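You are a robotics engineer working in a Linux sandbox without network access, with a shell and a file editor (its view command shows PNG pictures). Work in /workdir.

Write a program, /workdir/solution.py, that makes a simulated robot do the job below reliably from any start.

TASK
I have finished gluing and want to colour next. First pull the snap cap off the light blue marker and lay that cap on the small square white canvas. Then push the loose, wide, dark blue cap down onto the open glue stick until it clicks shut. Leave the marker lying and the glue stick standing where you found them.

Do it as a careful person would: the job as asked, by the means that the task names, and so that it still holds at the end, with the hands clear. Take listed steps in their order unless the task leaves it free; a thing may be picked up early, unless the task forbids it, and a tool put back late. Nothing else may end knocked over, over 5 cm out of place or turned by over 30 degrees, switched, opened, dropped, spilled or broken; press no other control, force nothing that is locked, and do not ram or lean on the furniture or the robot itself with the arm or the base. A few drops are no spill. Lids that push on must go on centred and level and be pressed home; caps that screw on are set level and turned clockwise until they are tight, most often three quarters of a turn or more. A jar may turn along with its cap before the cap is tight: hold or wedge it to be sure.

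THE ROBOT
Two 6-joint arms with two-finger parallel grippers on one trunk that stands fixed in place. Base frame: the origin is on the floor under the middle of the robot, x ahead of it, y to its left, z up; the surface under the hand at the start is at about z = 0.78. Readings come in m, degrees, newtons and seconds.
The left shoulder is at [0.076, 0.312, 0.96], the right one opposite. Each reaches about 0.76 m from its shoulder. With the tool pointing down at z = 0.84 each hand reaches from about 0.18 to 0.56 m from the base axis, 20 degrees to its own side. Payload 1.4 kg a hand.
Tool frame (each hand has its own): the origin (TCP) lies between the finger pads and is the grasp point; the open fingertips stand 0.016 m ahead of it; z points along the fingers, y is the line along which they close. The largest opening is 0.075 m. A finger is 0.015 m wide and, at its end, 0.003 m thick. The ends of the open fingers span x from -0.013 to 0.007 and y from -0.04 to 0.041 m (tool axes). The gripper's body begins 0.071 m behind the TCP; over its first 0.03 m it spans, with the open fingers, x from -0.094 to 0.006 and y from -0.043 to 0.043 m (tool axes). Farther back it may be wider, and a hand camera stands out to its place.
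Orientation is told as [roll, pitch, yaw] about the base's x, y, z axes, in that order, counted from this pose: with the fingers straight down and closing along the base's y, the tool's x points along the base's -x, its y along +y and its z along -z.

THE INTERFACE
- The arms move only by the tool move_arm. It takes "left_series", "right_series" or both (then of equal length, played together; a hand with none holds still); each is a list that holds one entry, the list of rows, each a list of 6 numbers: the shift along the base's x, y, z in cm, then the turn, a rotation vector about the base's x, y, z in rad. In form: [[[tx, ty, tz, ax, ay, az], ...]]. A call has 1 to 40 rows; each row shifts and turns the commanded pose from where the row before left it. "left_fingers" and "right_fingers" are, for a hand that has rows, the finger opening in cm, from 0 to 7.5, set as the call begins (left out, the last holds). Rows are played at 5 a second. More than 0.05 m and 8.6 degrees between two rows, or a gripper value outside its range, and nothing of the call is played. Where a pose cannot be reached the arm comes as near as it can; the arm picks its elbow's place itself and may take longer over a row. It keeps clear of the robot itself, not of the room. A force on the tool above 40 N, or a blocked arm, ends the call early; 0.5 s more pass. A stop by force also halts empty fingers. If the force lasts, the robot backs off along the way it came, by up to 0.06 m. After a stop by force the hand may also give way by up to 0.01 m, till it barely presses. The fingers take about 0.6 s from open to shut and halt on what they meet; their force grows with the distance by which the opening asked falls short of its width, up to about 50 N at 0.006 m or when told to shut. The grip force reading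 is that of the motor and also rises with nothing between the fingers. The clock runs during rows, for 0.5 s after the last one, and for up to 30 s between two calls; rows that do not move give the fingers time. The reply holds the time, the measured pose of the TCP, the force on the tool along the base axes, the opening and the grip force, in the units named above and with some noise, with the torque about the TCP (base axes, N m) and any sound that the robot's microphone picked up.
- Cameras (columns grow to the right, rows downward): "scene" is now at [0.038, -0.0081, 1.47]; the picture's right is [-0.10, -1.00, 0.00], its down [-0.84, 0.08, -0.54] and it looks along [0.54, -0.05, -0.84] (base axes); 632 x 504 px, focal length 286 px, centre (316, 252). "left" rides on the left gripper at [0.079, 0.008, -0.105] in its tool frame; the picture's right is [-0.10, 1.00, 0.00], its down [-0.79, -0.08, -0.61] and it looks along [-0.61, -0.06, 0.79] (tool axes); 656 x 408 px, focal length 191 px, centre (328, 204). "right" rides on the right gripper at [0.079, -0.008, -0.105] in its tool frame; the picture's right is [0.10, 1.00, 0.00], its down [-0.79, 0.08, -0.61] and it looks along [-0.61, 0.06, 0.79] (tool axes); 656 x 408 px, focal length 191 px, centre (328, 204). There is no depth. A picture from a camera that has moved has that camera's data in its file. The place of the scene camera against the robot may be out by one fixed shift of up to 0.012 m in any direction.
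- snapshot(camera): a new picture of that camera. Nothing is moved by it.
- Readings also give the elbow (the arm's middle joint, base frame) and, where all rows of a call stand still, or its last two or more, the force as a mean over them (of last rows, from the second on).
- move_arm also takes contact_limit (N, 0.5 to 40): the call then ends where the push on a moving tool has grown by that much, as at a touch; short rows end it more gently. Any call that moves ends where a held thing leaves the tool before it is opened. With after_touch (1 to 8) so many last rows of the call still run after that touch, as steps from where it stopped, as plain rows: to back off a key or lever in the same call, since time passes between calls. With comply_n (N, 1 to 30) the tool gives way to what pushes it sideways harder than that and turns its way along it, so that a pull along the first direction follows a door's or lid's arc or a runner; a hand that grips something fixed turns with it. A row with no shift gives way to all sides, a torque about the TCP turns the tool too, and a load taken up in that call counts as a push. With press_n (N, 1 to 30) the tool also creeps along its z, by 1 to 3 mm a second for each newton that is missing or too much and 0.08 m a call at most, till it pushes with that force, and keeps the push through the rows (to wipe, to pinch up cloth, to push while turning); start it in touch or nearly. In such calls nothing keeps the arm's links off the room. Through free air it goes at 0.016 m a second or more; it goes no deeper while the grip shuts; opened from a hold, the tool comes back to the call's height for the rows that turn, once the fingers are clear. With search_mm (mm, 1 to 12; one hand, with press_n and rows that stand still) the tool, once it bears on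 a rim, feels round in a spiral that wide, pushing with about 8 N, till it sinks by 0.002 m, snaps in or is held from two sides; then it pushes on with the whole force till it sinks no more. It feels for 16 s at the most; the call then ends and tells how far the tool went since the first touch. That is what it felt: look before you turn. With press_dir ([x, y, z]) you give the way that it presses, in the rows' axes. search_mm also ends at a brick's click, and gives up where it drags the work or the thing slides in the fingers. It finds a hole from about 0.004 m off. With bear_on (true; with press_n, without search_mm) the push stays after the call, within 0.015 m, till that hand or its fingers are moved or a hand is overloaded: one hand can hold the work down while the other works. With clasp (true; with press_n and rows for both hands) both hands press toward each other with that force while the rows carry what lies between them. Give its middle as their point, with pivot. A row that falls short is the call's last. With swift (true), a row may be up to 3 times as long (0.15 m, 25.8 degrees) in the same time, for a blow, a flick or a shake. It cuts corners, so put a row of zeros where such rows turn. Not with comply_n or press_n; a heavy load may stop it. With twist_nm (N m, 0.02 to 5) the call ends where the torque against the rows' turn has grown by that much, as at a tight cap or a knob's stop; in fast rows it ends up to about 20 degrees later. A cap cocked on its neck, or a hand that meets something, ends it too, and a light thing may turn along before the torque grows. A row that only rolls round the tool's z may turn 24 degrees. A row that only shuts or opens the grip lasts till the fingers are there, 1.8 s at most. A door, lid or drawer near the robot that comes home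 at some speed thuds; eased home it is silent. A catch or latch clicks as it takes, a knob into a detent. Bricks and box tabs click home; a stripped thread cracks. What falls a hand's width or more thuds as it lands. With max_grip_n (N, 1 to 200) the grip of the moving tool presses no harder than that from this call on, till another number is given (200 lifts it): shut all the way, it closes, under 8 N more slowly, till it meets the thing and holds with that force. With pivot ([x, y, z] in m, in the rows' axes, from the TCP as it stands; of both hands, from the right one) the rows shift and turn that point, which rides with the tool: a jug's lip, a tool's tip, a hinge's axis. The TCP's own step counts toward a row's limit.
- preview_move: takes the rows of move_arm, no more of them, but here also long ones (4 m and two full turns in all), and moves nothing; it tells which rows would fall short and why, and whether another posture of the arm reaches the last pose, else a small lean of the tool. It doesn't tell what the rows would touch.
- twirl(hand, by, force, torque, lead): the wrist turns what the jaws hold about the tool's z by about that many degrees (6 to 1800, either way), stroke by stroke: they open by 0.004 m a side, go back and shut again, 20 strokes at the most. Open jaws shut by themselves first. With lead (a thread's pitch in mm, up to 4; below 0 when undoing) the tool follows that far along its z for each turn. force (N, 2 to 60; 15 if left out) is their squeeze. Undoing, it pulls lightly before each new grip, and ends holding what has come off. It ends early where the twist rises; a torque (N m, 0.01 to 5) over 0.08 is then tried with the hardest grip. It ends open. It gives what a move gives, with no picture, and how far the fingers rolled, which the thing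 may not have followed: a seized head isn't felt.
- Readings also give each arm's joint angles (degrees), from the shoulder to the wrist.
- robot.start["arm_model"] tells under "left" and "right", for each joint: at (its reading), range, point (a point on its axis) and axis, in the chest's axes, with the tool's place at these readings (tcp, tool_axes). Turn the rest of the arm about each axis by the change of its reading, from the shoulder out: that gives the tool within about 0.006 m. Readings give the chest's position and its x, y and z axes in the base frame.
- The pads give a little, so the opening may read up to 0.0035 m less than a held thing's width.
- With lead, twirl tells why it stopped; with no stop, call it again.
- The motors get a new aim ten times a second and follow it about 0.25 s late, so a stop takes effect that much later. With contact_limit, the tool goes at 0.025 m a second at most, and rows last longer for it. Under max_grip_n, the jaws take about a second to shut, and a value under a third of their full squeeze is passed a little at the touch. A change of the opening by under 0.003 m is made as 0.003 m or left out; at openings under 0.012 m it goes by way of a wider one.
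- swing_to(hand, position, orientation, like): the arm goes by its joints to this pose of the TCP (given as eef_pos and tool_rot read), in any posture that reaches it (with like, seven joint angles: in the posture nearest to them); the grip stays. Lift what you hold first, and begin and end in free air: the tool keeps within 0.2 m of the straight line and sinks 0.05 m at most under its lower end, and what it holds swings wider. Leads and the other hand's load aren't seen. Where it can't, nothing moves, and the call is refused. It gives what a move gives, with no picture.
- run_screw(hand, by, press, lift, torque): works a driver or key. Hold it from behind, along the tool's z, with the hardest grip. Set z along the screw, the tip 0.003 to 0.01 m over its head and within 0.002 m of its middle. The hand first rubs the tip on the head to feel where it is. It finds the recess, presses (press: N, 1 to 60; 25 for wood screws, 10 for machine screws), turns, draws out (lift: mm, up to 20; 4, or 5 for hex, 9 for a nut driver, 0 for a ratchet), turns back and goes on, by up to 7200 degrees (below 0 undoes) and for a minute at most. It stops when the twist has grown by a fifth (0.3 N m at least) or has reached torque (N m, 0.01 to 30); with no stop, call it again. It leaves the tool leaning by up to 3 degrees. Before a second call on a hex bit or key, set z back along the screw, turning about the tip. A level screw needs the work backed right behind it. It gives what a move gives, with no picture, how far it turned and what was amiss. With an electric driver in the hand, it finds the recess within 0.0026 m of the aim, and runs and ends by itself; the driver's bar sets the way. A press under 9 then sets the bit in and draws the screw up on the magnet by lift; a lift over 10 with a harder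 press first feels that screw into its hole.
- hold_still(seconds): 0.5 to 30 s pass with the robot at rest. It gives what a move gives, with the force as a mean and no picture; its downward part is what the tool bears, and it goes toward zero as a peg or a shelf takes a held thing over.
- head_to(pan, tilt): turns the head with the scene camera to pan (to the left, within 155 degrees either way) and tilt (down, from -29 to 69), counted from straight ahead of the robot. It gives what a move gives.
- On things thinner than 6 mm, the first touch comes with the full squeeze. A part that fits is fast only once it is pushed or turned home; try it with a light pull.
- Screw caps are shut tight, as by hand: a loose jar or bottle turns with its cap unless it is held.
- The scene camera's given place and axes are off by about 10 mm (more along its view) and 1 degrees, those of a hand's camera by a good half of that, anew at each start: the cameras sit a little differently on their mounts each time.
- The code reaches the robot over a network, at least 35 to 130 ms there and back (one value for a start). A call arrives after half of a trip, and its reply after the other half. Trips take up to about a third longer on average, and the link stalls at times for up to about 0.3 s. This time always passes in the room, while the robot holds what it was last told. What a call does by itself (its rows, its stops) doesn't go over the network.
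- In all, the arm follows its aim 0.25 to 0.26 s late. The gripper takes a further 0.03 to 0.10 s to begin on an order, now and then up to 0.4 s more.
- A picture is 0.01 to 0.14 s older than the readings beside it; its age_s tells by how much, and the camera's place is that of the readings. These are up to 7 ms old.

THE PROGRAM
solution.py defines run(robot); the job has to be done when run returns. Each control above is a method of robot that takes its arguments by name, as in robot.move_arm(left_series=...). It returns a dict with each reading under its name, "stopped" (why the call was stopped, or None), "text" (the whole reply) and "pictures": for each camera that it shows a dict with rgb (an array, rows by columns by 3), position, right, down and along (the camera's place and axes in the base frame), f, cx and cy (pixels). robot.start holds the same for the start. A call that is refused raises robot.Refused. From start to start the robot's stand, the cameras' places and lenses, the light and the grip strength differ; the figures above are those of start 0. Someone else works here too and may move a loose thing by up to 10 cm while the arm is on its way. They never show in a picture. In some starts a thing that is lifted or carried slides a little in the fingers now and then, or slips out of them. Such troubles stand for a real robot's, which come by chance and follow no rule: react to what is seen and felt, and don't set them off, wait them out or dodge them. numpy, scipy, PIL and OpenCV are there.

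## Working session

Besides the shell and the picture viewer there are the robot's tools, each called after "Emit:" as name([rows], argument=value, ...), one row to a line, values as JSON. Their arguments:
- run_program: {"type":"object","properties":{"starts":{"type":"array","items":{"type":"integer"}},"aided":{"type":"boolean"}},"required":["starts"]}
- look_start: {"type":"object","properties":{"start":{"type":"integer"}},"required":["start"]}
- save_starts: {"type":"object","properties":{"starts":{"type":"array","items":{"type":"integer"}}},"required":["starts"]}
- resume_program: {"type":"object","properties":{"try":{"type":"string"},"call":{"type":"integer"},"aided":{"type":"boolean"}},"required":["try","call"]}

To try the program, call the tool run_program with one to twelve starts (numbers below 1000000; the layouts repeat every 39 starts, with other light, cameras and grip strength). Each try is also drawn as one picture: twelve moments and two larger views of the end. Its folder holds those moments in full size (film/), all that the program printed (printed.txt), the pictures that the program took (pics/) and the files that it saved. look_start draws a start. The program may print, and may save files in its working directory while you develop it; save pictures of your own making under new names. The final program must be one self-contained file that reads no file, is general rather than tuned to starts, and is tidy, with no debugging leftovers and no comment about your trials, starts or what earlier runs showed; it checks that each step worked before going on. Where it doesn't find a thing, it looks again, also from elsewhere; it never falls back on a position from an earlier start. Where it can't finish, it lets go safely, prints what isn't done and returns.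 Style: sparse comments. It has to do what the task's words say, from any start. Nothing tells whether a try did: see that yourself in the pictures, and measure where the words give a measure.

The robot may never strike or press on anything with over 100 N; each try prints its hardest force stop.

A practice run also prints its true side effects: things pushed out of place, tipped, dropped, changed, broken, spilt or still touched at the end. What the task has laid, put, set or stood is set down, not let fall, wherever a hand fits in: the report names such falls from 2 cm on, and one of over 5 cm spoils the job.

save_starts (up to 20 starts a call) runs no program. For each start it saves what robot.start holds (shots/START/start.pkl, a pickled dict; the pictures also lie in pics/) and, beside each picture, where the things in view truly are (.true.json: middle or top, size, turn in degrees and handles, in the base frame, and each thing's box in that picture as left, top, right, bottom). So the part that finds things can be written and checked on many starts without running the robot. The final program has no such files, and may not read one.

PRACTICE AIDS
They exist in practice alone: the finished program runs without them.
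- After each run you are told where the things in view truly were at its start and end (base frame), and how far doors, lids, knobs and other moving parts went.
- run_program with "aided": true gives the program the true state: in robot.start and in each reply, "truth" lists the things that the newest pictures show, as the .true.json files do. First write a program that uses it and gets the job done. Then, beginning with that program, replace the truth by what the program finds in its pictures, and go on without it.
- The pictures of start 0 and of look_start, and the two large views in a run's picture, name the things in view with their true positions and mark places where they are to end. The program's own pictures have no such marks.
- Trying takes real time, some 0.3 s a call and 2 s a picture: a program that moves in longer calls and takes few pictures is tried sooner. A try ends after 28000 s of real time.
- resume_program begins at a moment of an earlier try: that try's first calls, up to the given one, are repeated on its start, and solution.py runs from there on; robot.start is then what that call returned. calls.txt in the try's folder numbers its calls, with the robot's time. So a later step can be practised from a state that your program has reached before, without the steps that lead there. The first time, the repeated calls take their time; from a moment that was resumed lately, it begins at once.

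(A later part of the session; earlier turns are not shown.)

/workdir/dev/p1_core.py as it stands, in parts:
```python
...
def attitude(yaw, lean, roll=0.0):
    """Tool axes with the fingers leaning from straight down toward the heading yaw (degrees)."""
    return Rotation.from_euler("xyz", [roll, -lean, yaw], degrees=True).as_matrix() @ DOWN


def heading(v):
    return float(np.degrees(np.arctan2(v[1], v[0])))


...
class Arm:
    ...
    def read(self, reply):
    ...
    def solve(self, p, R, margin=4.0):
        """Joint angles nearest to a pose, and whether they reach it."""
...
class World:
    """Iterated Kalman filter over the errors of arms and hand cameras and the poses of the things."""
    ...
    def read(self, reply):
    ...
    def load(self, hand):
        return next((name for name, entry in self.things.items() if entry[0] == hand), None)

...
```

```bash
cd /workdir; sed -n 298,382p dev/p1_core.py; cat dev/p9_dev.py; cat dev/mk.sh; cat dev/x_fine.py; cat dev/ov.py
```

```text
                step = np.minimum(mean(top, inside), face) - mean(top, outside)
                steps.append(np.where(mean(valid, inside | outside) > 0.7, step, -1))
            score = np.min(steps, 0) + 0.2 * np.mean(steps, 0) - 4 * mean(rough, inner)
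            score[np.linalg.norm(grid[..., :2] - near[:2], axis=2) > radius] = -1
            at = np.unravel_index(score.argmax(), score.shape)
            if score[at] > best[0]:
                best = (score[at], Frame(np.r_[grid[at][:2], TABLE], turn(UP * np.radians(yaw)), None))
        return [best[1]] if best[1] else []


class Arm:
    """Kinematics and last readings of one arm, and how far its soft joints trail their aim."""

    STIFFNESS = np.array([80.0, 80, 80, 10, 10, 10])
    TRAIL = np.radians([[-0.18, -0.8, -0.7, -0.3, -0.25, -0.25], [0.18, 0.65, 0.4, 0.4, 0.25, 0.25]])

    def __init__(self, start, name):
        model = start["arm_model"][name]
        axes, chest = np.array(start["chest axes"]).T, np.array(start["chest position"])
        self.name = name
        self.used = [k for k, (low, high) in enumerate(model["range"]) if high > low]
        self.zero, self.limits = np.radians(model["at"])[self.used], np.radians(model["range"])[self.used]
        self.points = np.array(model["point"])[self.used] @ axes.T + chest
        self.axes = np.array([unit(axes @ model["axis"][k]) for k in self.used])
        self.home = chest + axes @ model["tcp"], axes @ np.array(model["tool_axes"]).T
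        self.q, self.play = self.zero, np.zeros(6)
        self.read(start)
        self.aim, self.trail, self.sense = (self.p, self.R), self.TRAIL.copy(), np.zeros(6)
        lens = Picture(start["pictures"][name]).frame
        self.lens = self.R.T @ (lens.p - self.p), self.R.T @ lens.R

    def read(self, reply):
        q = np.radians(reply[self.name + "_joint angles"])[self.used]
        slack = np.radians([0.16, 0.03, 0.03, 0.04, 0.06, 0.07])
        self.play, self.q = np.clip(self.play - (q - self.q), -slack, slack), q
        self.p = np.array(reply[self.name + "_eef_pos"], float)
        self.R = Rotation.from_euler("xyz", reply[self.name + "_tool_rot"], degrees=True).as_matrix() @ DOWN
        self.width = reply[self.name + "_gripper_width"]
        self.force = np.array(reply[self.name + "_contact_force"], float)
        self.basis = self.error_basis(q)

    def forward(self, q):
        R, t, axes, points = EYE, np.zeros(3), [], []
        for axis, point, angle in zip(self.axes, self.points, q - self.zero):
            axes.append(R @ axis)
            points.append(R @ point + t)
            step = turn(axis * angle)
            t, R = t + R @ (point - step @ point), R @ step
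        p = R @ self.home[0] + t
        return p, R @ self.home[1], np.vstack([np.cross(axes, p - np.array(points)).T, np.transpose(axes)])

    def solve(self, p, R, margin=4.0):
        """Joint angles nearest to a pose, and whether they reach it."""
        low, high = self.limits[:, 0] + np.radians(margin), self.limits[:, 1] - np.radians(margin)
        low[2] = max(low[2], np.radians(20 + 6.5 * margin))
        q, weight = np.clip(self.zero, low, high), np.array([1, 1, 1, 0.2, 0.2, 0.2])
        for _ in range(40):
            at, axes, jac = self.forward(q)
            miss, jac = np.r_[p - at, turn_between(axes, R)] * weight, jac * weight[:, None]
            if norm(miss) < 3e-4:
                return q, True
            step = np.linalg.solve(jac.T @ jac + 2e-4 * np.eye(6), jac.T @ miss)
            q = np.clip(q + step * min(1, 0.4 / np.abs(step).max()), low, high)
        return q, False

    def joint_way(self, p, R, q):
        """Joint steps, reckoned at posture q, from the present reading to a pose."""
        jac = self.forward(q)[2]
        return np.linalg.solve(jac.T @ jac + 1e-6 * np.eye(6), jac.T @ np.r_[p - self.p, turn_between(self.R, R)])

    def bent(self, p, R, bend, q):
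        """A pose at posture q with the joints turned further by bend."""
        (at, axes, _), (ahead, turned, _) = self.forward(q), self.forward(q + bend)
        return p + ahead - at, turned @ axes.T @ R

    def aim_for(self, p, R):
        """The aim that brings the reading to a pose against the joints' friction."""
        q = self.solve(p, R, margin=0)[0]
        way = self.joint_way(p, R, q)
        self.sense = np.sign(way) * (np.abs(way) > np.radians([0.05, 0.25, 0.15, 0.15, 0.1, 0.2]))
        kept = np.clip(self.joint_way(*self.aim, self.q), *self.trail)
        return self.bent(p, R, np.choose(self.sense.astype(int) + 1, [self.trail[0], kept, self.trail[1]]), q)

    def learn_trail(self):
        lead, span = self.joint_way(*self.aim, self.q), np.radians(0.4)


# ---- dev only
import pickle, sys, traceback, os, time
np.set_printoptions(precision=1, suppress=True, linewidth=220, floatmode='fixed')
LOG = []
def dlog(*a): LOG.append(' '.join(str(x) for x in a))
class Recorder:
    def __init__(s, robot):
        s._r = robot; s.start = robot.start; s.Refused = robot.Refused; s.calls = []; s.known = {}
    def __getattr__(s, name):
        def f(**kw):
            try: rep = getattr(s._r, name)(**kw)
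            except s.Refused as e:
                s.calls.append((name, kw, ('refused', str(e)))); dlog(len(s.calls), name, 'REFUSED', e); raise
            s.calls.append((name, kw, rep)); return rep
        return f
SKIP = ('caller','steer','go','look','run','<module>','work','wrap','main','_run','_run_code','_run_module_as_main','shoot','<lambda>','persist')
def caller(): return '<'.join(f.name for f in traceback.extract_stack()[::-1] if f.name not in SKIP)[:30]
def truth(rec):
    tr = rec.calls[-1][2].get('truth')
    if tr:
        now = {t['name']: f"{t['centre']}t{t['tilt']}y{t['yaw']}" for t in tr if t['name'].startswith(('marker', 'glue', 'small canvas')) and t['centre'][0] < .72 and t['yaw'] != -73}
        new = [k + v for k, v in now.items() if rec.known.get(k) != v]; rec.known.update(now)
        if new: dlog('      truth', *new)
_init = Setback.__init__
def _said(s, *a): dlog('   !! SETBACK', *a); Exception.__init__(s, *a)
Setback.__init__ = _said
class DevJob(Job):
    def steer(s, goals, **kw):
        n = len(s.robot.calls)
        try: super().steer(goals, **kw)
        finally:
            rep = s.robot.calls[-1][2]
            if len(s.robot.calls) > n and isinstance(rep, dict):
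                extra = [l for l in rep['text'].split('\n') if not l.startswith(('left_','right_','t:','chest','head pan','left joints allow','right joints allow'))]
                for h, g in goals.items():
                    a = s.arms[h]
                    dlog(len(s.robot.calls), 't%.0f' % rep['t'], caller(), h[0], 'tcp', s.world.tool(h).p * 1000, 'lag', np.round((a.p - g[0]) * 1000).astype(int), 'Fz%.0f' % a.force[2], 'w%.1f' % (a.width * 1000), rep['stopped'] or '', *extra)
    def go(s, hand, p, R, **kw):
        super().go(hand, p, R, **kw); t = s.world.tool(hand)
        LOG[-1] += ' miss %s %.1f' % ((t.p - p) * 1000, np.degrees(norm(turn_between(R, t.R))))
    def shoot(s, cam):
        s.pic = super().shoot(cam); s.raw = s.robot.calls[-1][2]['pictures'][cam]['rgb']
        if cam == 'scene': dlog(len(s.robot.calls), 'scene'); truth(s.robot)
        return s.pic
    def look(s, hand, *seek, **kw):
        a = s.world.tool(hand); seen = super().look(hand, *seek, **kw); b = s.world.tool(hand); n = len(s.robot.calls)
        dlog(n, 'look', hand[0], ','.join(sorted(seen)), 'dtool', (b.p - a.p) * 1000, '%.1f' % np.degrees(norm(turn_between(a.R, b.R))), *[f"{k}{'@'+v[0][0] if v[0] else ''}{s.world.middle(k)*1000}" for k, v in s.world.things.items() if k in seek[:1] or v[0]], *(['rel', s.lid_offset() * 1000] if 'lid' in s.world.things and norm(s.lid_offset()[:2]) < .02 else []))
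        truth(s.robot)
        os.makedirs('ov', exist_ok=True)
        cv2.imwrite(f'ov/{n:03d}.jpg', overlay(s.world, hand, s.pic, s.raw)[..., ::-1], [cv2.IMWRITE_JPEG_QUALITY, 88])
        return seen
def overlay(w, hand, pic, raw, z=2):
    o = cv2.resize(raw, None, fx=z, fy=z, interpolation=cv2.INTER_CUBIC); cam = w.camera(hand)
    for n in w.things:
        b = w.thing(n); rows = outline(n, b.R.T @ (cam.p - b.p)); X = b.p + rows[:, :3] @ b.R.T; u = pic.project(cam, X)
        px, nn, iv, ok = pic.edges(cam, b, rows, 2); iv &= ~w.covered(n, cam.p, X); good = iv & ok & (np.abs(((u - px) * nn).sum(1)) < 1)
        for x, g, v in zip(u, good, iv):
            if np.abs(x).max() < 2000: cv2.circle(o, tuple(np.round((x * z + (z - 1) / 2) * 8).astype(int)), 7, (0, 255, 0) if g else (255, 0, 0) if v else (200, 200, 0), -1, cv2.LINE_AA, 3)
    return np.ascontiguousarray(o[::-1, ::-1])
_run = run
def run(robot):
    global Job
    rec = Recorder(robot); Job = DevJob; t0 = time.process_time()
    try: _run(rec)
    except Exception:
        dlog(traceback.format_exc()); print(traceback.format_exc()[-200:])
        for cam in ('left', 'right', 'scene'): rec.snapshot(camera=cam); truth(rec)
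    finally:
        dlog('cpu %.0f' % (time.process_time() - t0))
        open('log.txt', 'w').write('\n'.join(LOG) + '\n')
        if not os.environ.get('REPLAY'): pickle.dump((robot.start, rec.calls), open('calls.pkl', 'wb'))
#!/bin/bash
cd /workdir/dev
if [ "$1" = final ]; then cat p1_core.py p2_job.py > ../solution.py; else cat p1_core.py p2_job.py $1 p9_dev.py > ../solution.py; fi
python3 -m py_compile ../solution.py; rm -rf ../__pycache__

def work(s):
    arm = s.arms["right"]; s.park(*HANDS); rng = np.random.default_rng(1)
    f = lambda v: ' '.join('%4.1f' % x for x in v)
    for p0, R0 in ((np.array([0.555, -0.07, 0.90]), attitude(27, 33)), (np.array([0.46, -0.02, 0.90]), attitude(36, 8))):
        s.go("right", p0 + UP * 0.02, R0); dlog('RES elbow', np.degrees(arm.q))
        for mode in 'ABC':
            res = []
            for k in range(8):
                t = p0 + np.r_[rng.uniform(-0.003, 0.003, 2), 0]
                s.go("right", p0 + UP * 0.012, R0, speed=0.05); row = []
                def miss(): return (t - s.world.tool("right").p) * [1, 1, 0]
                for i in range(7):
                    if mode == 'A': s.go("right", t + UP * (0.009 - 0.003 * i), R0, speed=0.02)
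                    elif mode == 'B': s.steer({"right": (arm.aim[0] + 0.8 * miss() - UP * 0.003, arm.aim[1])}, speed=0.02)
                    else:
                        if i == 0: s.go("right", t + UP * 0.009, R0, speed=0.02)
                        else: s.steer({"right": (arm.aim[0] + 0.5 * miss() - UP * 0.003, arm.aim[1])}, speed=0.02)
                    row.append(np.r_[norm(miss()), s.world.tool("right").p[2] - p0[2]] * 1000)
                res.append(row)
            res = np.array(res)
            dlog('RES', mode, 'rms', f(np.sqrt((res[..., 0] ** 2).mean(0))), 'max', f(res[..., 0].max(0)), 'z', f(res[..., 1].mean(0)), 'sd', f(res[..., 1].std(0)))
Job.work = work
import sys,glob
from PIL import Image, ImageDraw
run=sorted(glob.glob('/workdir/runs/'+sys.argv[1]+'*'))[-1] if not sys.argv[1].startswith('/') else sys.argv[1]; box=(440,300,880,620); ims=[]; cols=3
for a in sys.argv[2:]:
    if ',' in a: box=tuple(map(int,a.split(','))); cols=max(1,1330//(box[2]-box[0])); continue
    m=Image.open(f'{run}/ov/{int(a):03d}.jpg').crop(box); ImageDraw.Draw(m).text((3,3),a,fill=(255,255,0)); ims.append(m)
W,H=ims[0].size; cols=min(cols,len(ims)); o=Image.new('RGB',(cols*W,-(-len(ims)//cols)*H))
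for i,m in enumerate(ims): o.paste(m,((i%cols)*W,(i//cols)*H))
o.save('/workdir/view/a.png')
```

```bash
cd /workdir; ls runs | tail -30; ls runs/007_start0 runs/007_start0/film; cat runs/007_start0/log.txt | cut -c1-220 | tail -90
```

```text
003_start1
004_start0
004_start3
004_start5
005_start3
006_start3
007_start0
007_start1
007_start2
007_start4
007_start6
007_start7
008_start3
008_start4
009_start0
009_start3
runs/007_start0:
calls.pkl
calls.txt
film
film.png
log.txt
ov
pics
printed.txt
solution.py

runs/007_start0/film:
00_0s.png
01_5s.png
02_24s.png
03_35s.png
04_59s.png
05_71s.png
06_89s.png
07_102s.png
08_124s.png
09_140s.png
10_165s.png
11_179s.png
34 t64 approach<uncap r tcp [350.6 117.8 840.2] lag [1 0 7] Fz1 w46.0  miss [-1.5 -0.8 -1.3] 0.2
35 look r canvas,marker dtool [ 0.8 -0.4  0.7] 0.2 marker@l[351.6 183.4 822.7]
36 t65 approach<uncap r tcp [351.4 118.2 832.2] lag [-1 -4  2] Fz0 w46.0  miss [-0.9 -0.7 -1.2] 0.4
37 look r canvas,marker dtool [-0.1 -0.1  0.1] 0.1 marker@l[351.8 183.5 822.6]
38 t67 grip<close_on<uncap r tcp [351.4 118.3 832.5] lag [-1 -4  2] Fz1 w13.7 
39 t70 uncap l tcp [349.5 243.5 835.6] lag [ -1 -17   4] Fz-1 w13.7 
39 t70 uncap r tcp [350.7 121.1 837.2] lag [ 1 25  8] Fz-1 w14.1 
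40 t71 uncap l tcp [349.6 270.7 832.7] lag [-1 -2  1] Fz1 w13.7  heard: pop
40 t71 uncap r tcp [347.9  87.3 827.6] lag [-1  3 -2] Fz0 w14.1  heard: pop
41 look r canvas dtool [ 0.6 -0.2  0.2] 0.2 canvas[346.3 122.7 780.0] barrel@l[348.6 230.4 822.2] cap@r[348.1  95.6 817.1]
      truth marker[0.345, 0.22, 0.82]t92y-180.0 marker cap[0.342, 0.094, 0.817]t83y-179.0
42 t73 lay<lay_cap r tcp [348.2 112.7 829.4] lag [ 0 -1  2] Fz-0 w14.1  miss [ 1.6 -1.6 -1.3] 0.2
43 look r canvas dtool [ 0.0 -0.1  0.3] 0.1 barrel@l[348.6 230.5 822.1] cap@r[347.9 121.0 819.1]
      truth marker cap[0.341, 0.119, 0.819]t83y-179.0
44 t75 lay<lay_cap r tcp [346.0 113.8 821.2] lag [1 0 7] Fz1 w13.7  miss [-0.7 -0.5 -0.5] 0.4
45 look r canvas dtool [ 0.3 -0.2  0.1] 0.1 barrel@l[348.7 230.5 822.1] cap@r[346.0 122.1 810.6]
      truth marker cap[0.34, 0.121, 0.811]t83y-179.0
46 t77 lay<lay_cap r tcp [346.4 115.3 814.5] lag [ 3  2 14] Fz4 w13.7  miss [-0.3  1.0  5.8] 0.3
47 t79 grip<release<lay<lay_cap r tcp [346.5 115.7 815.1] lag [ 4  2 15] Fz1 w37.6 
48 t82 rise<lay<lay_cap r tcp [346.6 115.9 875.6] lag [ -2  -2 -10] Fz-1 w37.6  miss [0.1 0.2 0.5] 0.3
49 look r barrel,canvas,cap dtool [-1.1  0.4 -0.4] 0.2 barrel@l[349.7 232.8 822.0] cap[345.8 122.9 805.4]
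      truth marker[0.345, 0.22, 0.82]t92y180.0 marker cap[0.341, 0.122, 0.803]t90y-179.0 small canvas[0.34, 0.121, 0.788]t0y-90.0
50 t83 rise<park<lay_cap r tcp [345.3 115.0 914.9] lag [ -2  -2 -11] Fz-1 w37.6  miss [-0.2 -1.3 -0.1] 0.1
51 t89 park<lay_cap r tcp [ 234.6 -336.4  987.5] lag [-2  2 -2] Fz-2 w74.9 
52 t96 lay<return_barrel l tcp [421.6 253.8 831.0] lag [-2  2  1] Fz-1 w13.7  miss [-0.1  2.1  0.6] 0.2
53 look l barrel,stick dtool [-0.8 -0.9  0.4] 0.2 barrel@l[457.1 253.7 820.2]
      truth marker[0.465, 0.249, 0.818]t92y-90.0
54 t98 lay<return_barrel l tcp [423.0 252.5 804.3] lag [1 2 4] Fz3 w13.7  miss [-2.4  0.4 -1.6] 0.4
55 look l barrel,stick dtool [-0.6 -0.2  0.2] 0.1 barrel@l[456.9 252.8 794.9]
      truth marker[0.467, 0.248, 0.792]t92y-91.0
56 t100 lay<return_barrel l tcp [423.0 251.9 798.4] lag [-8  3  8] Fz9 w13.7  miss [-4.2 -0.0  6.8] 0.6
57 t102 grip<release<lay<return_barrel l tcp [423.9 246.2 799.0] lag [-7 -3  8] Fz8 w38.4 
58 t105 rise<lay<return_barrel l tcp [423.9 245.5 859.7] lag [-4  0 -6] Fz-2 w38.4  miss [ 0.0 -0.6  0.7] 0.4
59 look l barrel,lid,stick dtool [ 0.3 -1.9  0.3] 0.4 barrel[456.3 252.1 790.3]
      truth marker[0.468, 0.248, 0.787]t90y-91.0
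60 t107 rise<park<return_barrel l tcp [425.3 243.2 915.5] lag [-2  0 -6] Fz-2 w38.4  miss [ 1.1 -0.5  0.5] 0.1
61 t110 park<return_barrel l tcp [233.8 366.4 990.3] lag [ 0  0 -2] Fz-2 w74.5 
62 t114 travel<approach<take<close_sti r tcp [475.0 -99.4 914.6] lag [-2 -1  2] Fz-2 w54.7  miss [-0.8 -2.5 -0.4] 0.3
63 t115 travel<approach<take<close_sti r tcp [476.3 -97.0 886.2] lag [1 0 8] Fz2 w54.7  miss [ 0.4 -0.1  0.5] 0.2
64 look r canvas,lid,stick dtool [-0.6  2.0  1.5] 0.4 lid[476.6 -97.0 791.7]
65 t118 approach<take<close_stick r tcp [475.8 -95.0 831.7] lag [2 2 9] Fz2 w54.7  miss [-0.1  2.0  1.0] 0.4
66 look r lid,stick dtool [-0.2  0.5 -0.1] 0.1 lid[476.2 -97.1 791.7]
67 t120 approach<take<close_stick r tcp [475.1 -96.6 808.6] lag [2 3 8] Fz2 w54.7  miss [-0.3  0.5 -0.1] 0.1
68 look r lid,stick dtool [0.0 0.7 0.3] 0.1 lid[476.1 -97.1 791.7]
69 t121 approach<take<close_stick r tcp [473.7 -96.2 799.0] lag [2 2 6] Fz1 w54.7  miss [-1.6  0.9 -1.8] 0.2
70 t123 settle<approach<take<close_sti r tcp [476.0 -94.8 801.8] lag [0 2 4] Fz0 w54.7  miss [0.7 2.4 1.1] 0.2
71 t124 settle<approach<take<close_sti r tcp [475.5 -97.9 799.8] lag [-2  2 -5] Fz-0 w54.7  miss [ 0.1 -0.7 -0.9] 0.3
72 look r lid,stick dtool [ 0.0 -0.2 -0.5] 0.1 lid[476.0 -97.1 791.7]
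73 t128 grip<close_on<take<close_stick r tcp [474.2 -99.3 800.3] lag [-3  0 -4] Fz0 w25.8 
74 t129 rise<close_stick r tcp [474.3 -98.9 820.4] lag [-4  0 -8] Fz-3 w25.8  miss [0.2 0.4 0.4] 0.2
75 look r lid,stick dtool [ 0.3 -0.9  0.5] 0.1 lid@r[475.0 -99.5 813.0]
      truth glue stick cap[0.47, -0.103, 0.814]t0y-90.0
76 t132 rise<close_stick r tcp [ 474.6 -100.7  899.1] lag [-1  2 -3] Fz-2 w25.8  miss [-0.0 -0.8 -6.2] 0.8
77 t135 close_stick r tcp [468.7 -20.4 907.4] lag [ 3 -2  6] Fz-1 w25.8  miss [ 2.8 -2.8  4.5] 1.0
78 look r barrel,canvas,cap,lid,stick dtool [-1.7 -0.3  0.1] 0.3 stick[465.1 -17.4 822.7] lid@r[467.4 -20.6 900.8] rel [  2.2  -3.1 109.0]
      truth glue stick cap[0.463, -0.022, 0.9]t0y-57.0
79 t140 travel<close_stick l tcp [400.7  78.9 914.5] lag [-3  4 -1] Fz-1 w74.5  miss [ 1.2  1.9 -0.5] 0.5
80 t141 travel<close_stick l tcp [399.7  75.7 895.6] lag [2 1 4] Fz2 w74.5  miss [ 0.2 -1.3  0.6] 0.5
81 look l canvas,lid,stick dtool [ 0.9  0.8 -1.4] 0.4 stick[464.9 -17.4 822.7] lid@r[467.4 -19.4 899.3] rel [  2.8  -2.5 107.6]
82 t143 close_stick r tcp [463.2 -16.5 890.8] lag [-1  1 -6] Fz-1 w25.8  miss [-1.5  2.2 -0.9] 0.5
83 look r barrel,canvas,cap,lid,stick dtool [-0.1  0.2  0.2] 0.1 lid@r[463.4 -15.0 883.5] rel [-1.6  2.5 91.7]
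      truth glue stick cap[0.459, -0.018, 0.884]t3y-56.0
84 look l canvas,lid,stick dtool [-0.1 -0.0  0.3] 0.1 lid@r[463.4 -14.9 883.3] rel [-1.5  2.5 91.5]
85 t145 settle<close_stick r tcp [464.2 -19.1 887.5] lag [-1  0 -7] Fz-2 w25.8  miss [-0.5 -0.2 -2.2] 0.2
86 t146 settle<close_stick r tcp [465.1 -18.5 892.1] lag [1 1 5] Fz-1 w25.8  miss [0.4 0.4 2.5] 0.2
87 t148 settle<close_stick r tcp [463.7 -19.2 884.6] lag [0 1 1] Fz0 w25.8  miss [-1.0 -0.2 -5.1] 0.5
88 t149 settle<close_stick r tcp [466.0 -18.8 891.2] lag [ 0  0 -4] Fz1 w25.8  miss [1.3 0.1 1.5] 0.2
89 look r barrel,canvas,cap,lid,stick dtool [-0.2  0.1 -0.1] 0.1 lid@r[466.0 -17.3 883.5] rel [ 1.0  0.2 91.7]
      truth glue stick cap[0.461, -0.02, 0.884]t4y-56.0
90 look l canvas,lid,stick dtool [-0.5 -0.4  0.2] 0.1 lid@r[466.0 -17.2 883.3] rel [ 1.1  0.2 91.5]
91 t152 close_stick r tcp [464.2 -17.7 879.2] lag [-1  1 -5] Fz0 w25.8  miss [-0.7  1.3 -0.1] 0.1
92 t154 close_stick r tcp [465.3 -18.2 877.6] lag [-1  2  5] Fz3 w25.8  miss [0.4 0.8 9.3] 0.9
93 look l canvas,lid,stick dtool [-0.0 -0.3 -0.1] 0.0 lid@r[465.3 -16.7 870.4] rel [ 0.6  0.8 78.6]
      truth glue stick[0.461, -0.02, 0.823]t1y-90.0 glue stick cap[0.461, -0.02, 0.872]t4y-56.0
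94 t156 push<press<close_stick r tcp [466.1 -19.0 877.6] lag [ 3  6 15] Fz3 w25.8 
95 t157 push<press<close_stick r tcp [466.1 -19.6 876.5] lag [ 6  7 25] Fz8 w25.8 
96 t159 push<press<close_stick r tcp [465.3 -20.9 875.5] lag [ 9  9 35] Fz7 w25.8 
97 t160 push<press<close_stick r tcp [466.2 -21.6 868.1] lag [13 10 38] Fz9 w25.8  heard: snap
98 t162 push<press<close_stick r tcp [466.2 -22.0 868.0] lag [ 9  4 31] Fz8 w25.8 
99 t163 push<press<close_stick r tcp [466.8 -22.0 868.7] lag [ 6  0 19] Fz7 w25.8 
100 t165 push<press<close_stick r tcp [467.0 -21.9 869.9] lag [ 3 -4  6] Fz1 w25.8 
101 t166 grip<release<close_stick r tcp [466.2 -20.5 868.9] lag [ 2 -2  5] Fz0 w49.8 
102 t169 close_stick r tcp [462.0 -25.9 912.4] lag [ 0  2 -1] Fz-1 w49.8  miss [-0.2  2.2 -5.8] 0.4
103 look l canvas,lid,stick dtool [ 0.8 -0.7 -0.1] 0.0 rel [-0.4  0.1 71.1]
      truth glue stick[0.46, -0.02, 0.823]t0y-90.0 glue stick cap[0.46, -0.02, 0.863]t0y-56.0
104 look r barrel,canvas,cap,lid,stick dtool [-0.1 -0.0  0.1] 0.1 rel [-0.4  0.2 71.1]
105 t170 rise<park<close_stick l tcp [401.0  74.1 915.1] lag [-1  1 -7] Fz-3 w74.5  miss [ 1.0 -1.1  0.1] 0.2
106 t175 park<close_stick l tcp [233.2 363.8 990.8] lag [ 0  0 -1] Fz-2 w74.5 
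107 t179 park<close_stick r tcp [ 239.0 -336.9  986.8] lag [4 0 0] Fz1 w74.9 
cpu 10
```

View /workdir/runs/007_start0/film.png

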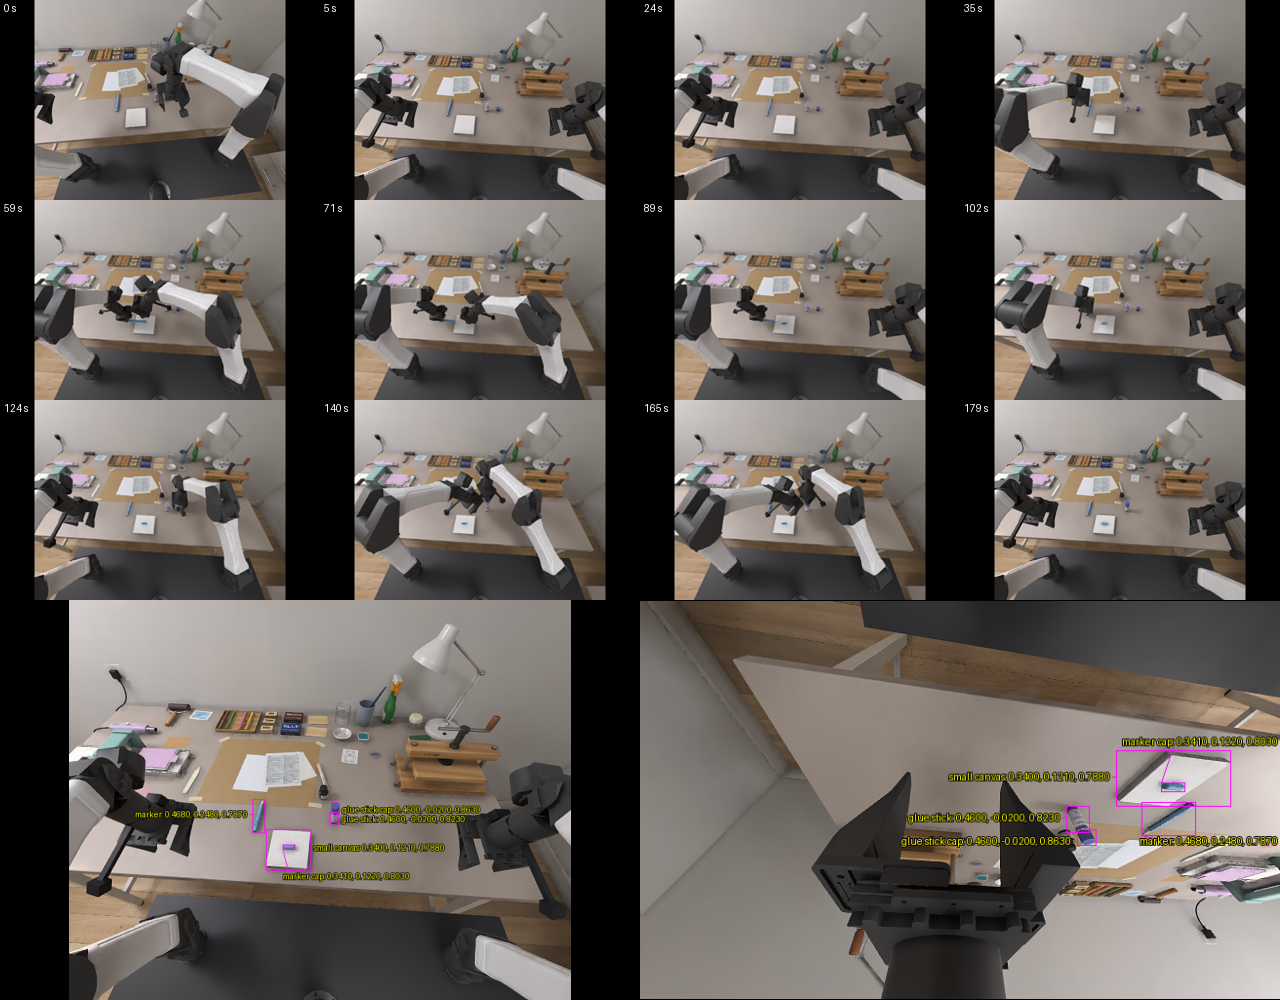

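```bash
cd /workdir; python3 dev/ov.py 007_start0 440,180,880,640 72 75 81 84 90 93; head -34 runs/007_start0/log.txt | cut -c1-200
```

```text
1 t4 park<get_bearings l tcp [230.1 361.6 991.4] lag [0 1 1] Fz1 w74.9 
1 t4 park<get_bearings r tcp [ 230.2 -339.3  991.7] lag [0 0 2] Fz1 w74.9 
3 scene
      truth marker[0.466, 0.25, 0.787]t90y-90.0 glue stick[0.46, -0.02, 0.823]t0y-90.0 small canvas[0.34, 0.12, 0.788]t0y-90.0 marker cap[0.526, 0.25, 0.787]t90y-90.0 glue stick cap[0.47, -0.1, 0.793]
4 t12 travel<survey<get_bearings r tcp [321.6  93.2 950.8] lag [ 1 -2  4] Fz0 w74.9  miss [ 2.9 -1.5  2.7] 0.3
5 look r canvas,lid,marker,stick dtool [ 2.2 -7.0 -1.2] 1.9 canvas[349.4 120.5 780.0]
6 t15 travel<survey<get_bearings r tcp [328.7 119.6 909.0] lag [ 0 -1  4] Fz-2 w74.9  miss [-1.4  1.1  1.0] 0.1
7 look r canvas,lid,marker,stick dtool [ 3.1 -0.6 -1.0] 0.3 canvas[346.2 120.8 780.0]
8 t18 travel<survey<get_bearings r tcp [336.5 116.9 918.7] lag [-1  1  4] Fz-2 w74.9  miss [-1.4  2.0  1.9] 0.7
9 look r canvas,marker,stick dtool [ 2.9  0.5 -4.1] 1.0 canvas[343.8 121.1 780.0]
10 t24 park<get_bearings r tcp [ 231.2 -341.1  986.3] lag [-1  0 -1] Fz-2 w74.9 
11 t28 travel<survey<get_bearings l tcp [341.4 120.3 926.8] lag [-3  4  0] Fz-1 w74.9  miss [-3.0  0.5 -0.0] 0.8
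12 look l canvas,marker,stick dtool [ 4.9 -2.1  0.6] 4.0 canvas[345.9 123.3 780.0]
13 t30 travel<survey<get_bearings l tcp [357.2 111.2 906.3] lag [-3  4  2] Fz-1 w74.9  miss [0.5 0.4 1.3] 0.4
14 look l canvas,lid,marker,stick dtool [ 0.4 -0.7 -0.6] 0.2 canvas[345.8 122.5 780.0]
15 t32 rise<travel<approach<take<unca l tcp [357.9 110.1 915.5] lag [-2  3 -7] Fz-3 w74.9  miss [ 0.3 -0.5  0.5] 0.4
16 t34 travel<approach<take<uncap l tcp [419.3 251.0 915.1] lag [-1 -1 -2] Fz-1 w46.0  miss [-1.0 -1.5  0.1] 0.6
17 t35 travel<approach<take<uncap l tcp [420.6 253.5 882.5] lag [ 2 -1  5] Fz-0 w46.0  miss [ 0.4  1.0 -0.8] 0.3
18 look l lid,marker,stick dtool [-1.8 -0.0  1.4] 0.4 marker[479.1 252.4 787.0]
19 t38 approach<take<uncap l tcp [421.6 253.7 827.9] lag [2 1 5] Fz2 w46.0  miss [-0.4  1.5 -0.4] 0.4
20 look l marker,stick dtool [-0.7 -0.3  1.0] 0.1 marker[478.8 252.5 787.0]
21 t40 approach<take<uncap l tcp [421.8 252.7 805.8] lag [3 1 4] Fz3 w46.0  miss [ 0.1  0.4 -0.4] 0.2
22 look l marker,stick dtool [ 0.1  0.4 -0.6] 0.2 marker[478.8 252.4 787.0]
23 t42 approach<take<uncap l tcp [420.6 252.6 798.3] lag [2 1 4] Fz2 w46.0  miss [-1.0  0.5  0.0] 0.4
24 look l marker,stick dtool [ 0.2  0.0 -0.1] 0.1 marker[478.8 252.5 787.0]
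25 t44 grip<close_on<take<uncap l tcp [421.4 252.7 797.7] lag [3 2 4] Fz3 w13.7 
26 t46 rise<uncap l tcp [423.0 252.5 830.7] lag [-4  1 -7] Fz-2 w13.7  miss [ 1.6 -0.2  0.7] 0.1
27 look l marker,stick dtool [-0.1 -0.2  0.4] 0.1 marker@l[475.9 252.8 820.1]
      truth marker[0.467, 0.251, 0.82]t90y-90.0 marker cap[0.526, 0.25, 0.82]t90y-90.0
28 t53 uncap l tcp [347.8 233.3 831.1] lag [-1  2  0] Fz1 w13.7  miss [1.5 0.7 0.8] 0.7
29 look l canvas,marker,stick dtool [2.8 0.5 1.9] 0.2 marker@l[351.2 182.3 822.3]
      truth marker[0.345, 0.185, 0.822]t90y-180.0 marker cap[0.345, 0.125, 0.822]t90y-180.0
30 t59 travel<approach<uncap r tcp [354.4 115.9 917.9] lag [ 1 -3  2] Fz-2 w46.0  miss [ 2.5 -1.9  0.0] 0.4
31 look r canvas,marker dtool [ 0.8 -0.4  0.9] 0.5 marker@l[351.4 183.0 822.3]
```

View /workdir/view/a.png

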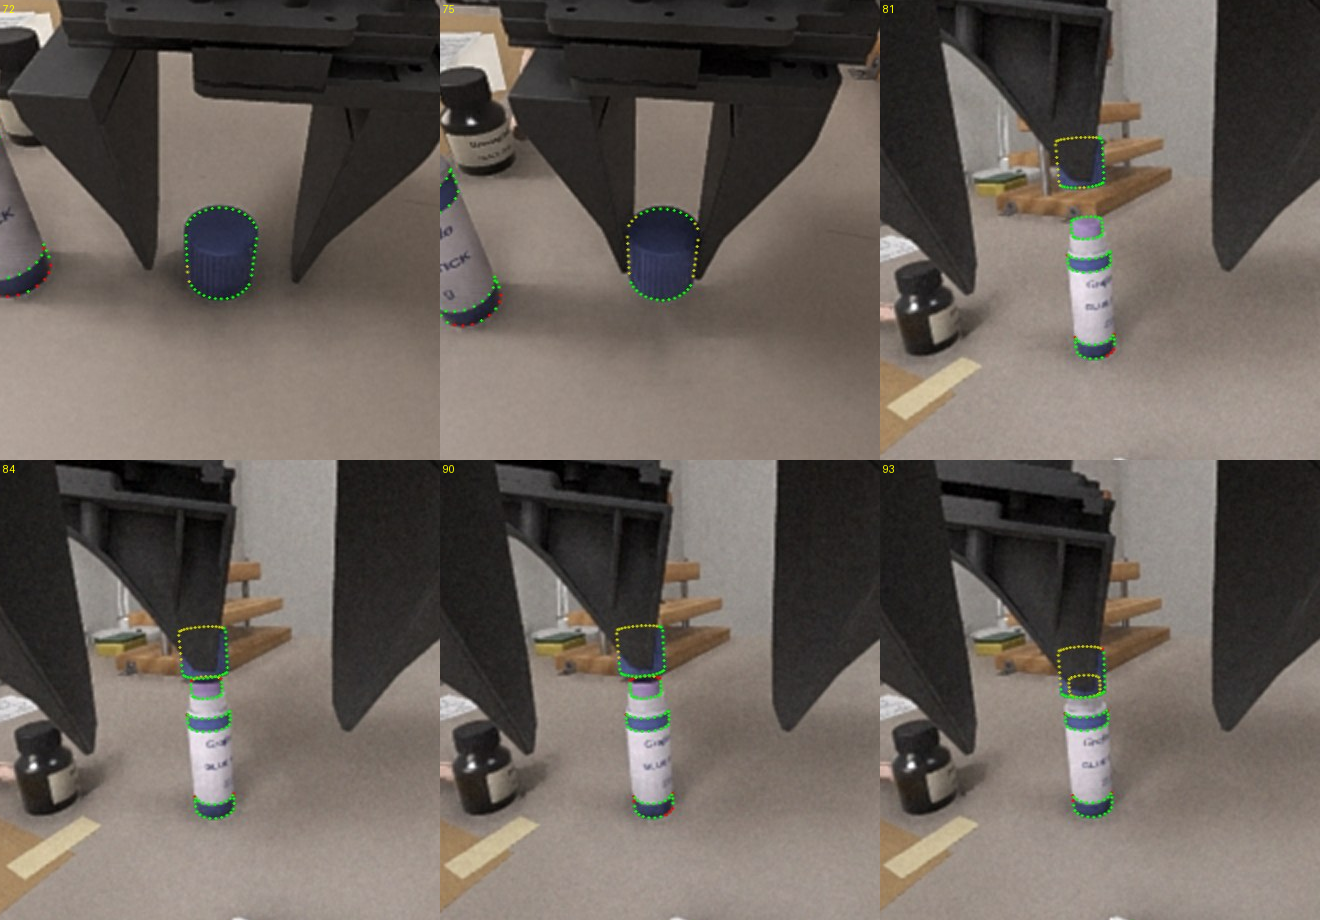

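```bash
cd /workdir; cat > dev/t_reach.py <<'E'
import pickle,sys
exec(open('/workdir/dev/p1_core.py').read())
st=pickle.load(open('/workdir/shots/0/start.pkl','rb')); w=World(st); a=w.arms['right']
np.set_printoptions(precision=0,suppress=True,linewidth=200)
print(np.degrees(a.limits).T, a.points[0])
for xy in [(0.38,0.0),(0.46,-0.02),(0.46,-0.07),(0.51,-0.07),(0.56,-0.07),(0.57,-0.15),(0.60,-0.07),(0.63,-0.03),(0.66,-0.07),(0.56,0.03)]:
  for z in (0.805,0.87,0.92):
    row=[]
    for lean in (0,12,18,24,30,36,42,50):
        p=np.r_[xy,z]; q,ok=a.solve(p,attitude(heading(p-a.points[0]),lean),margin=0)
        row.append('%3d/%3d'%(np.degrees(q[2]),np.degrees(q[4])) if ok else '   -   ')
    print(xy,z,*row)
E
python3 dev/t_reach.py
```

```text
[[-148.  -88.    2.  -88.    2. -118.]
 [ 173.  118.  175.   88.  178.  118.]] [ 0. -0.  1.]
(0.38, 0.0) 0.805  62/ 90  84/ 90  93/ 90 102/ 90 109/ 90 117/ 90 123/ 90 132/ 90
(0.38, 0.0) 0.87  52/ 90  77/ 90  86/ 90  95/ 90 103/ 90 111/ 90 118/ 90 127/ 90
(0.38, 0.0) 0.92  38/ 90  68/ 90  78/ 90  88/ 90  96/ 90 104/ 90 112/ 90 122/ 90
(0.46, -0.02) 0.805    -     62/ 90  74/ 90  85/ 90  94/ 90 102/ 90 110/ 90 118/ 90
(0.46, -0.02) 0.87    -     52/ 90  66/ 90  78/ 90  88/ 90  97/ 90 105/ 90 115/ 90
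(0.46, -0.02) 0.92    -     38/ 90  56/ 90  69/ 90  80/ 90  90/ 90  99/ 90 109/ 90
(0.46, -0.07) 0.805  48/ 90  75/ 90  85/ 90  94/ 90 103/ 90 110/ 90 117/ 90 126/ 90
(0.46, -0.07) 0.87  34/ 90  67/ 90  78/ 90  88/ 90  97/ 90 105/ 90 112/ 90 122/ 90
(0.46, -0.07) 0.92    -     56/ 90  69/ 90  80/ 90  89/ 90  98/ 90 106/ 90 116/ 90
(0.51, -0.07) 0.805    -     52/ 90  67/ 90  78/ 90  88/ 90  97/ 90 104/ 90 113/ 90
(0.51, -0.07) 0.87    -     40/ 90  58/ 90  71/ 90  82/ 90  91/ 90 100/ 90 110/ 90
(0.51, -0.07) 0.92    -       -     46/ 90  61/ 90  74/ 90  84/ 90  94/ 90 104/ 90
(0.56, -0.07) 0.805    -       -     37/ 90  56/ 90  70/ 90  81/ 90  90/ 90 100/ 90
(0.56, -0.07) 0.87    -       -       -     46/ 90  62/ 90  74/ 90  85/ 90  96/ 90
(0.56, -0.07) 0.92    -       -       -     28/ 90  52/ 90  67/ 90  78/ 90  91/ 90
(0.57, -0.15) 0.805    -     27/ 90  52/ 90  67/ 90  78/ 90  88/ 90  96/ 90 106/ 90
(0.57, -0.15) 0.87    -       -     40/ 90  58/ 90  71/ 90  82/ 90  91/ 90 102/ 90
(0.57, -0.15) 0.92    -       -       -     46/ 90  62/ 90  75/ 90  85/ 90  97/ 90
(0.6, -0.07) 0.805    -       -       -       -     50/ 90  64/ 90  76/ 90  87/ 90
(0.6, -0.07) 0.87    -       -       -       -     38/ 90  57/ 90  70/ 90  83/ 90
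(0.6, -0.07) 0.92    -       -       -       -       -     46/ 90  62/ 90  78/ 90
(0.63, -0.03) 0.805    -       -       -       -       -     33/ 90  53/ 90  69/ 90
(0.63, -0.03) 0.87    -       -       -       -       -       -     45/ 90  65/ 90
(0.63, -0.03) 0.92    -       -       -       -       -       -     30/ 90  57/ 90
(0.66, -0.07) 0.805    -       -       -       -       -       -     44/ 90  63/ 90
(0.66, -0.07) 0.87    -       -       -       -       -       -     33/ 90  58/ 90
(0.66, -0.07) 0.92    -       -       -       -       -       -       -     50/ 90
(0.56, 0.03) 0.805    -       -       -       -     40/ 90  58/ 90  70/ 90  83/ 90
(0.56, 0.03) 0.87    -       -       -       -       -     49/ 90  64/ 90  79/ 90
(0.56, 0.03) 0.92    -       -       -       -       -     36/ 90  56/ 90  73/ 90
```

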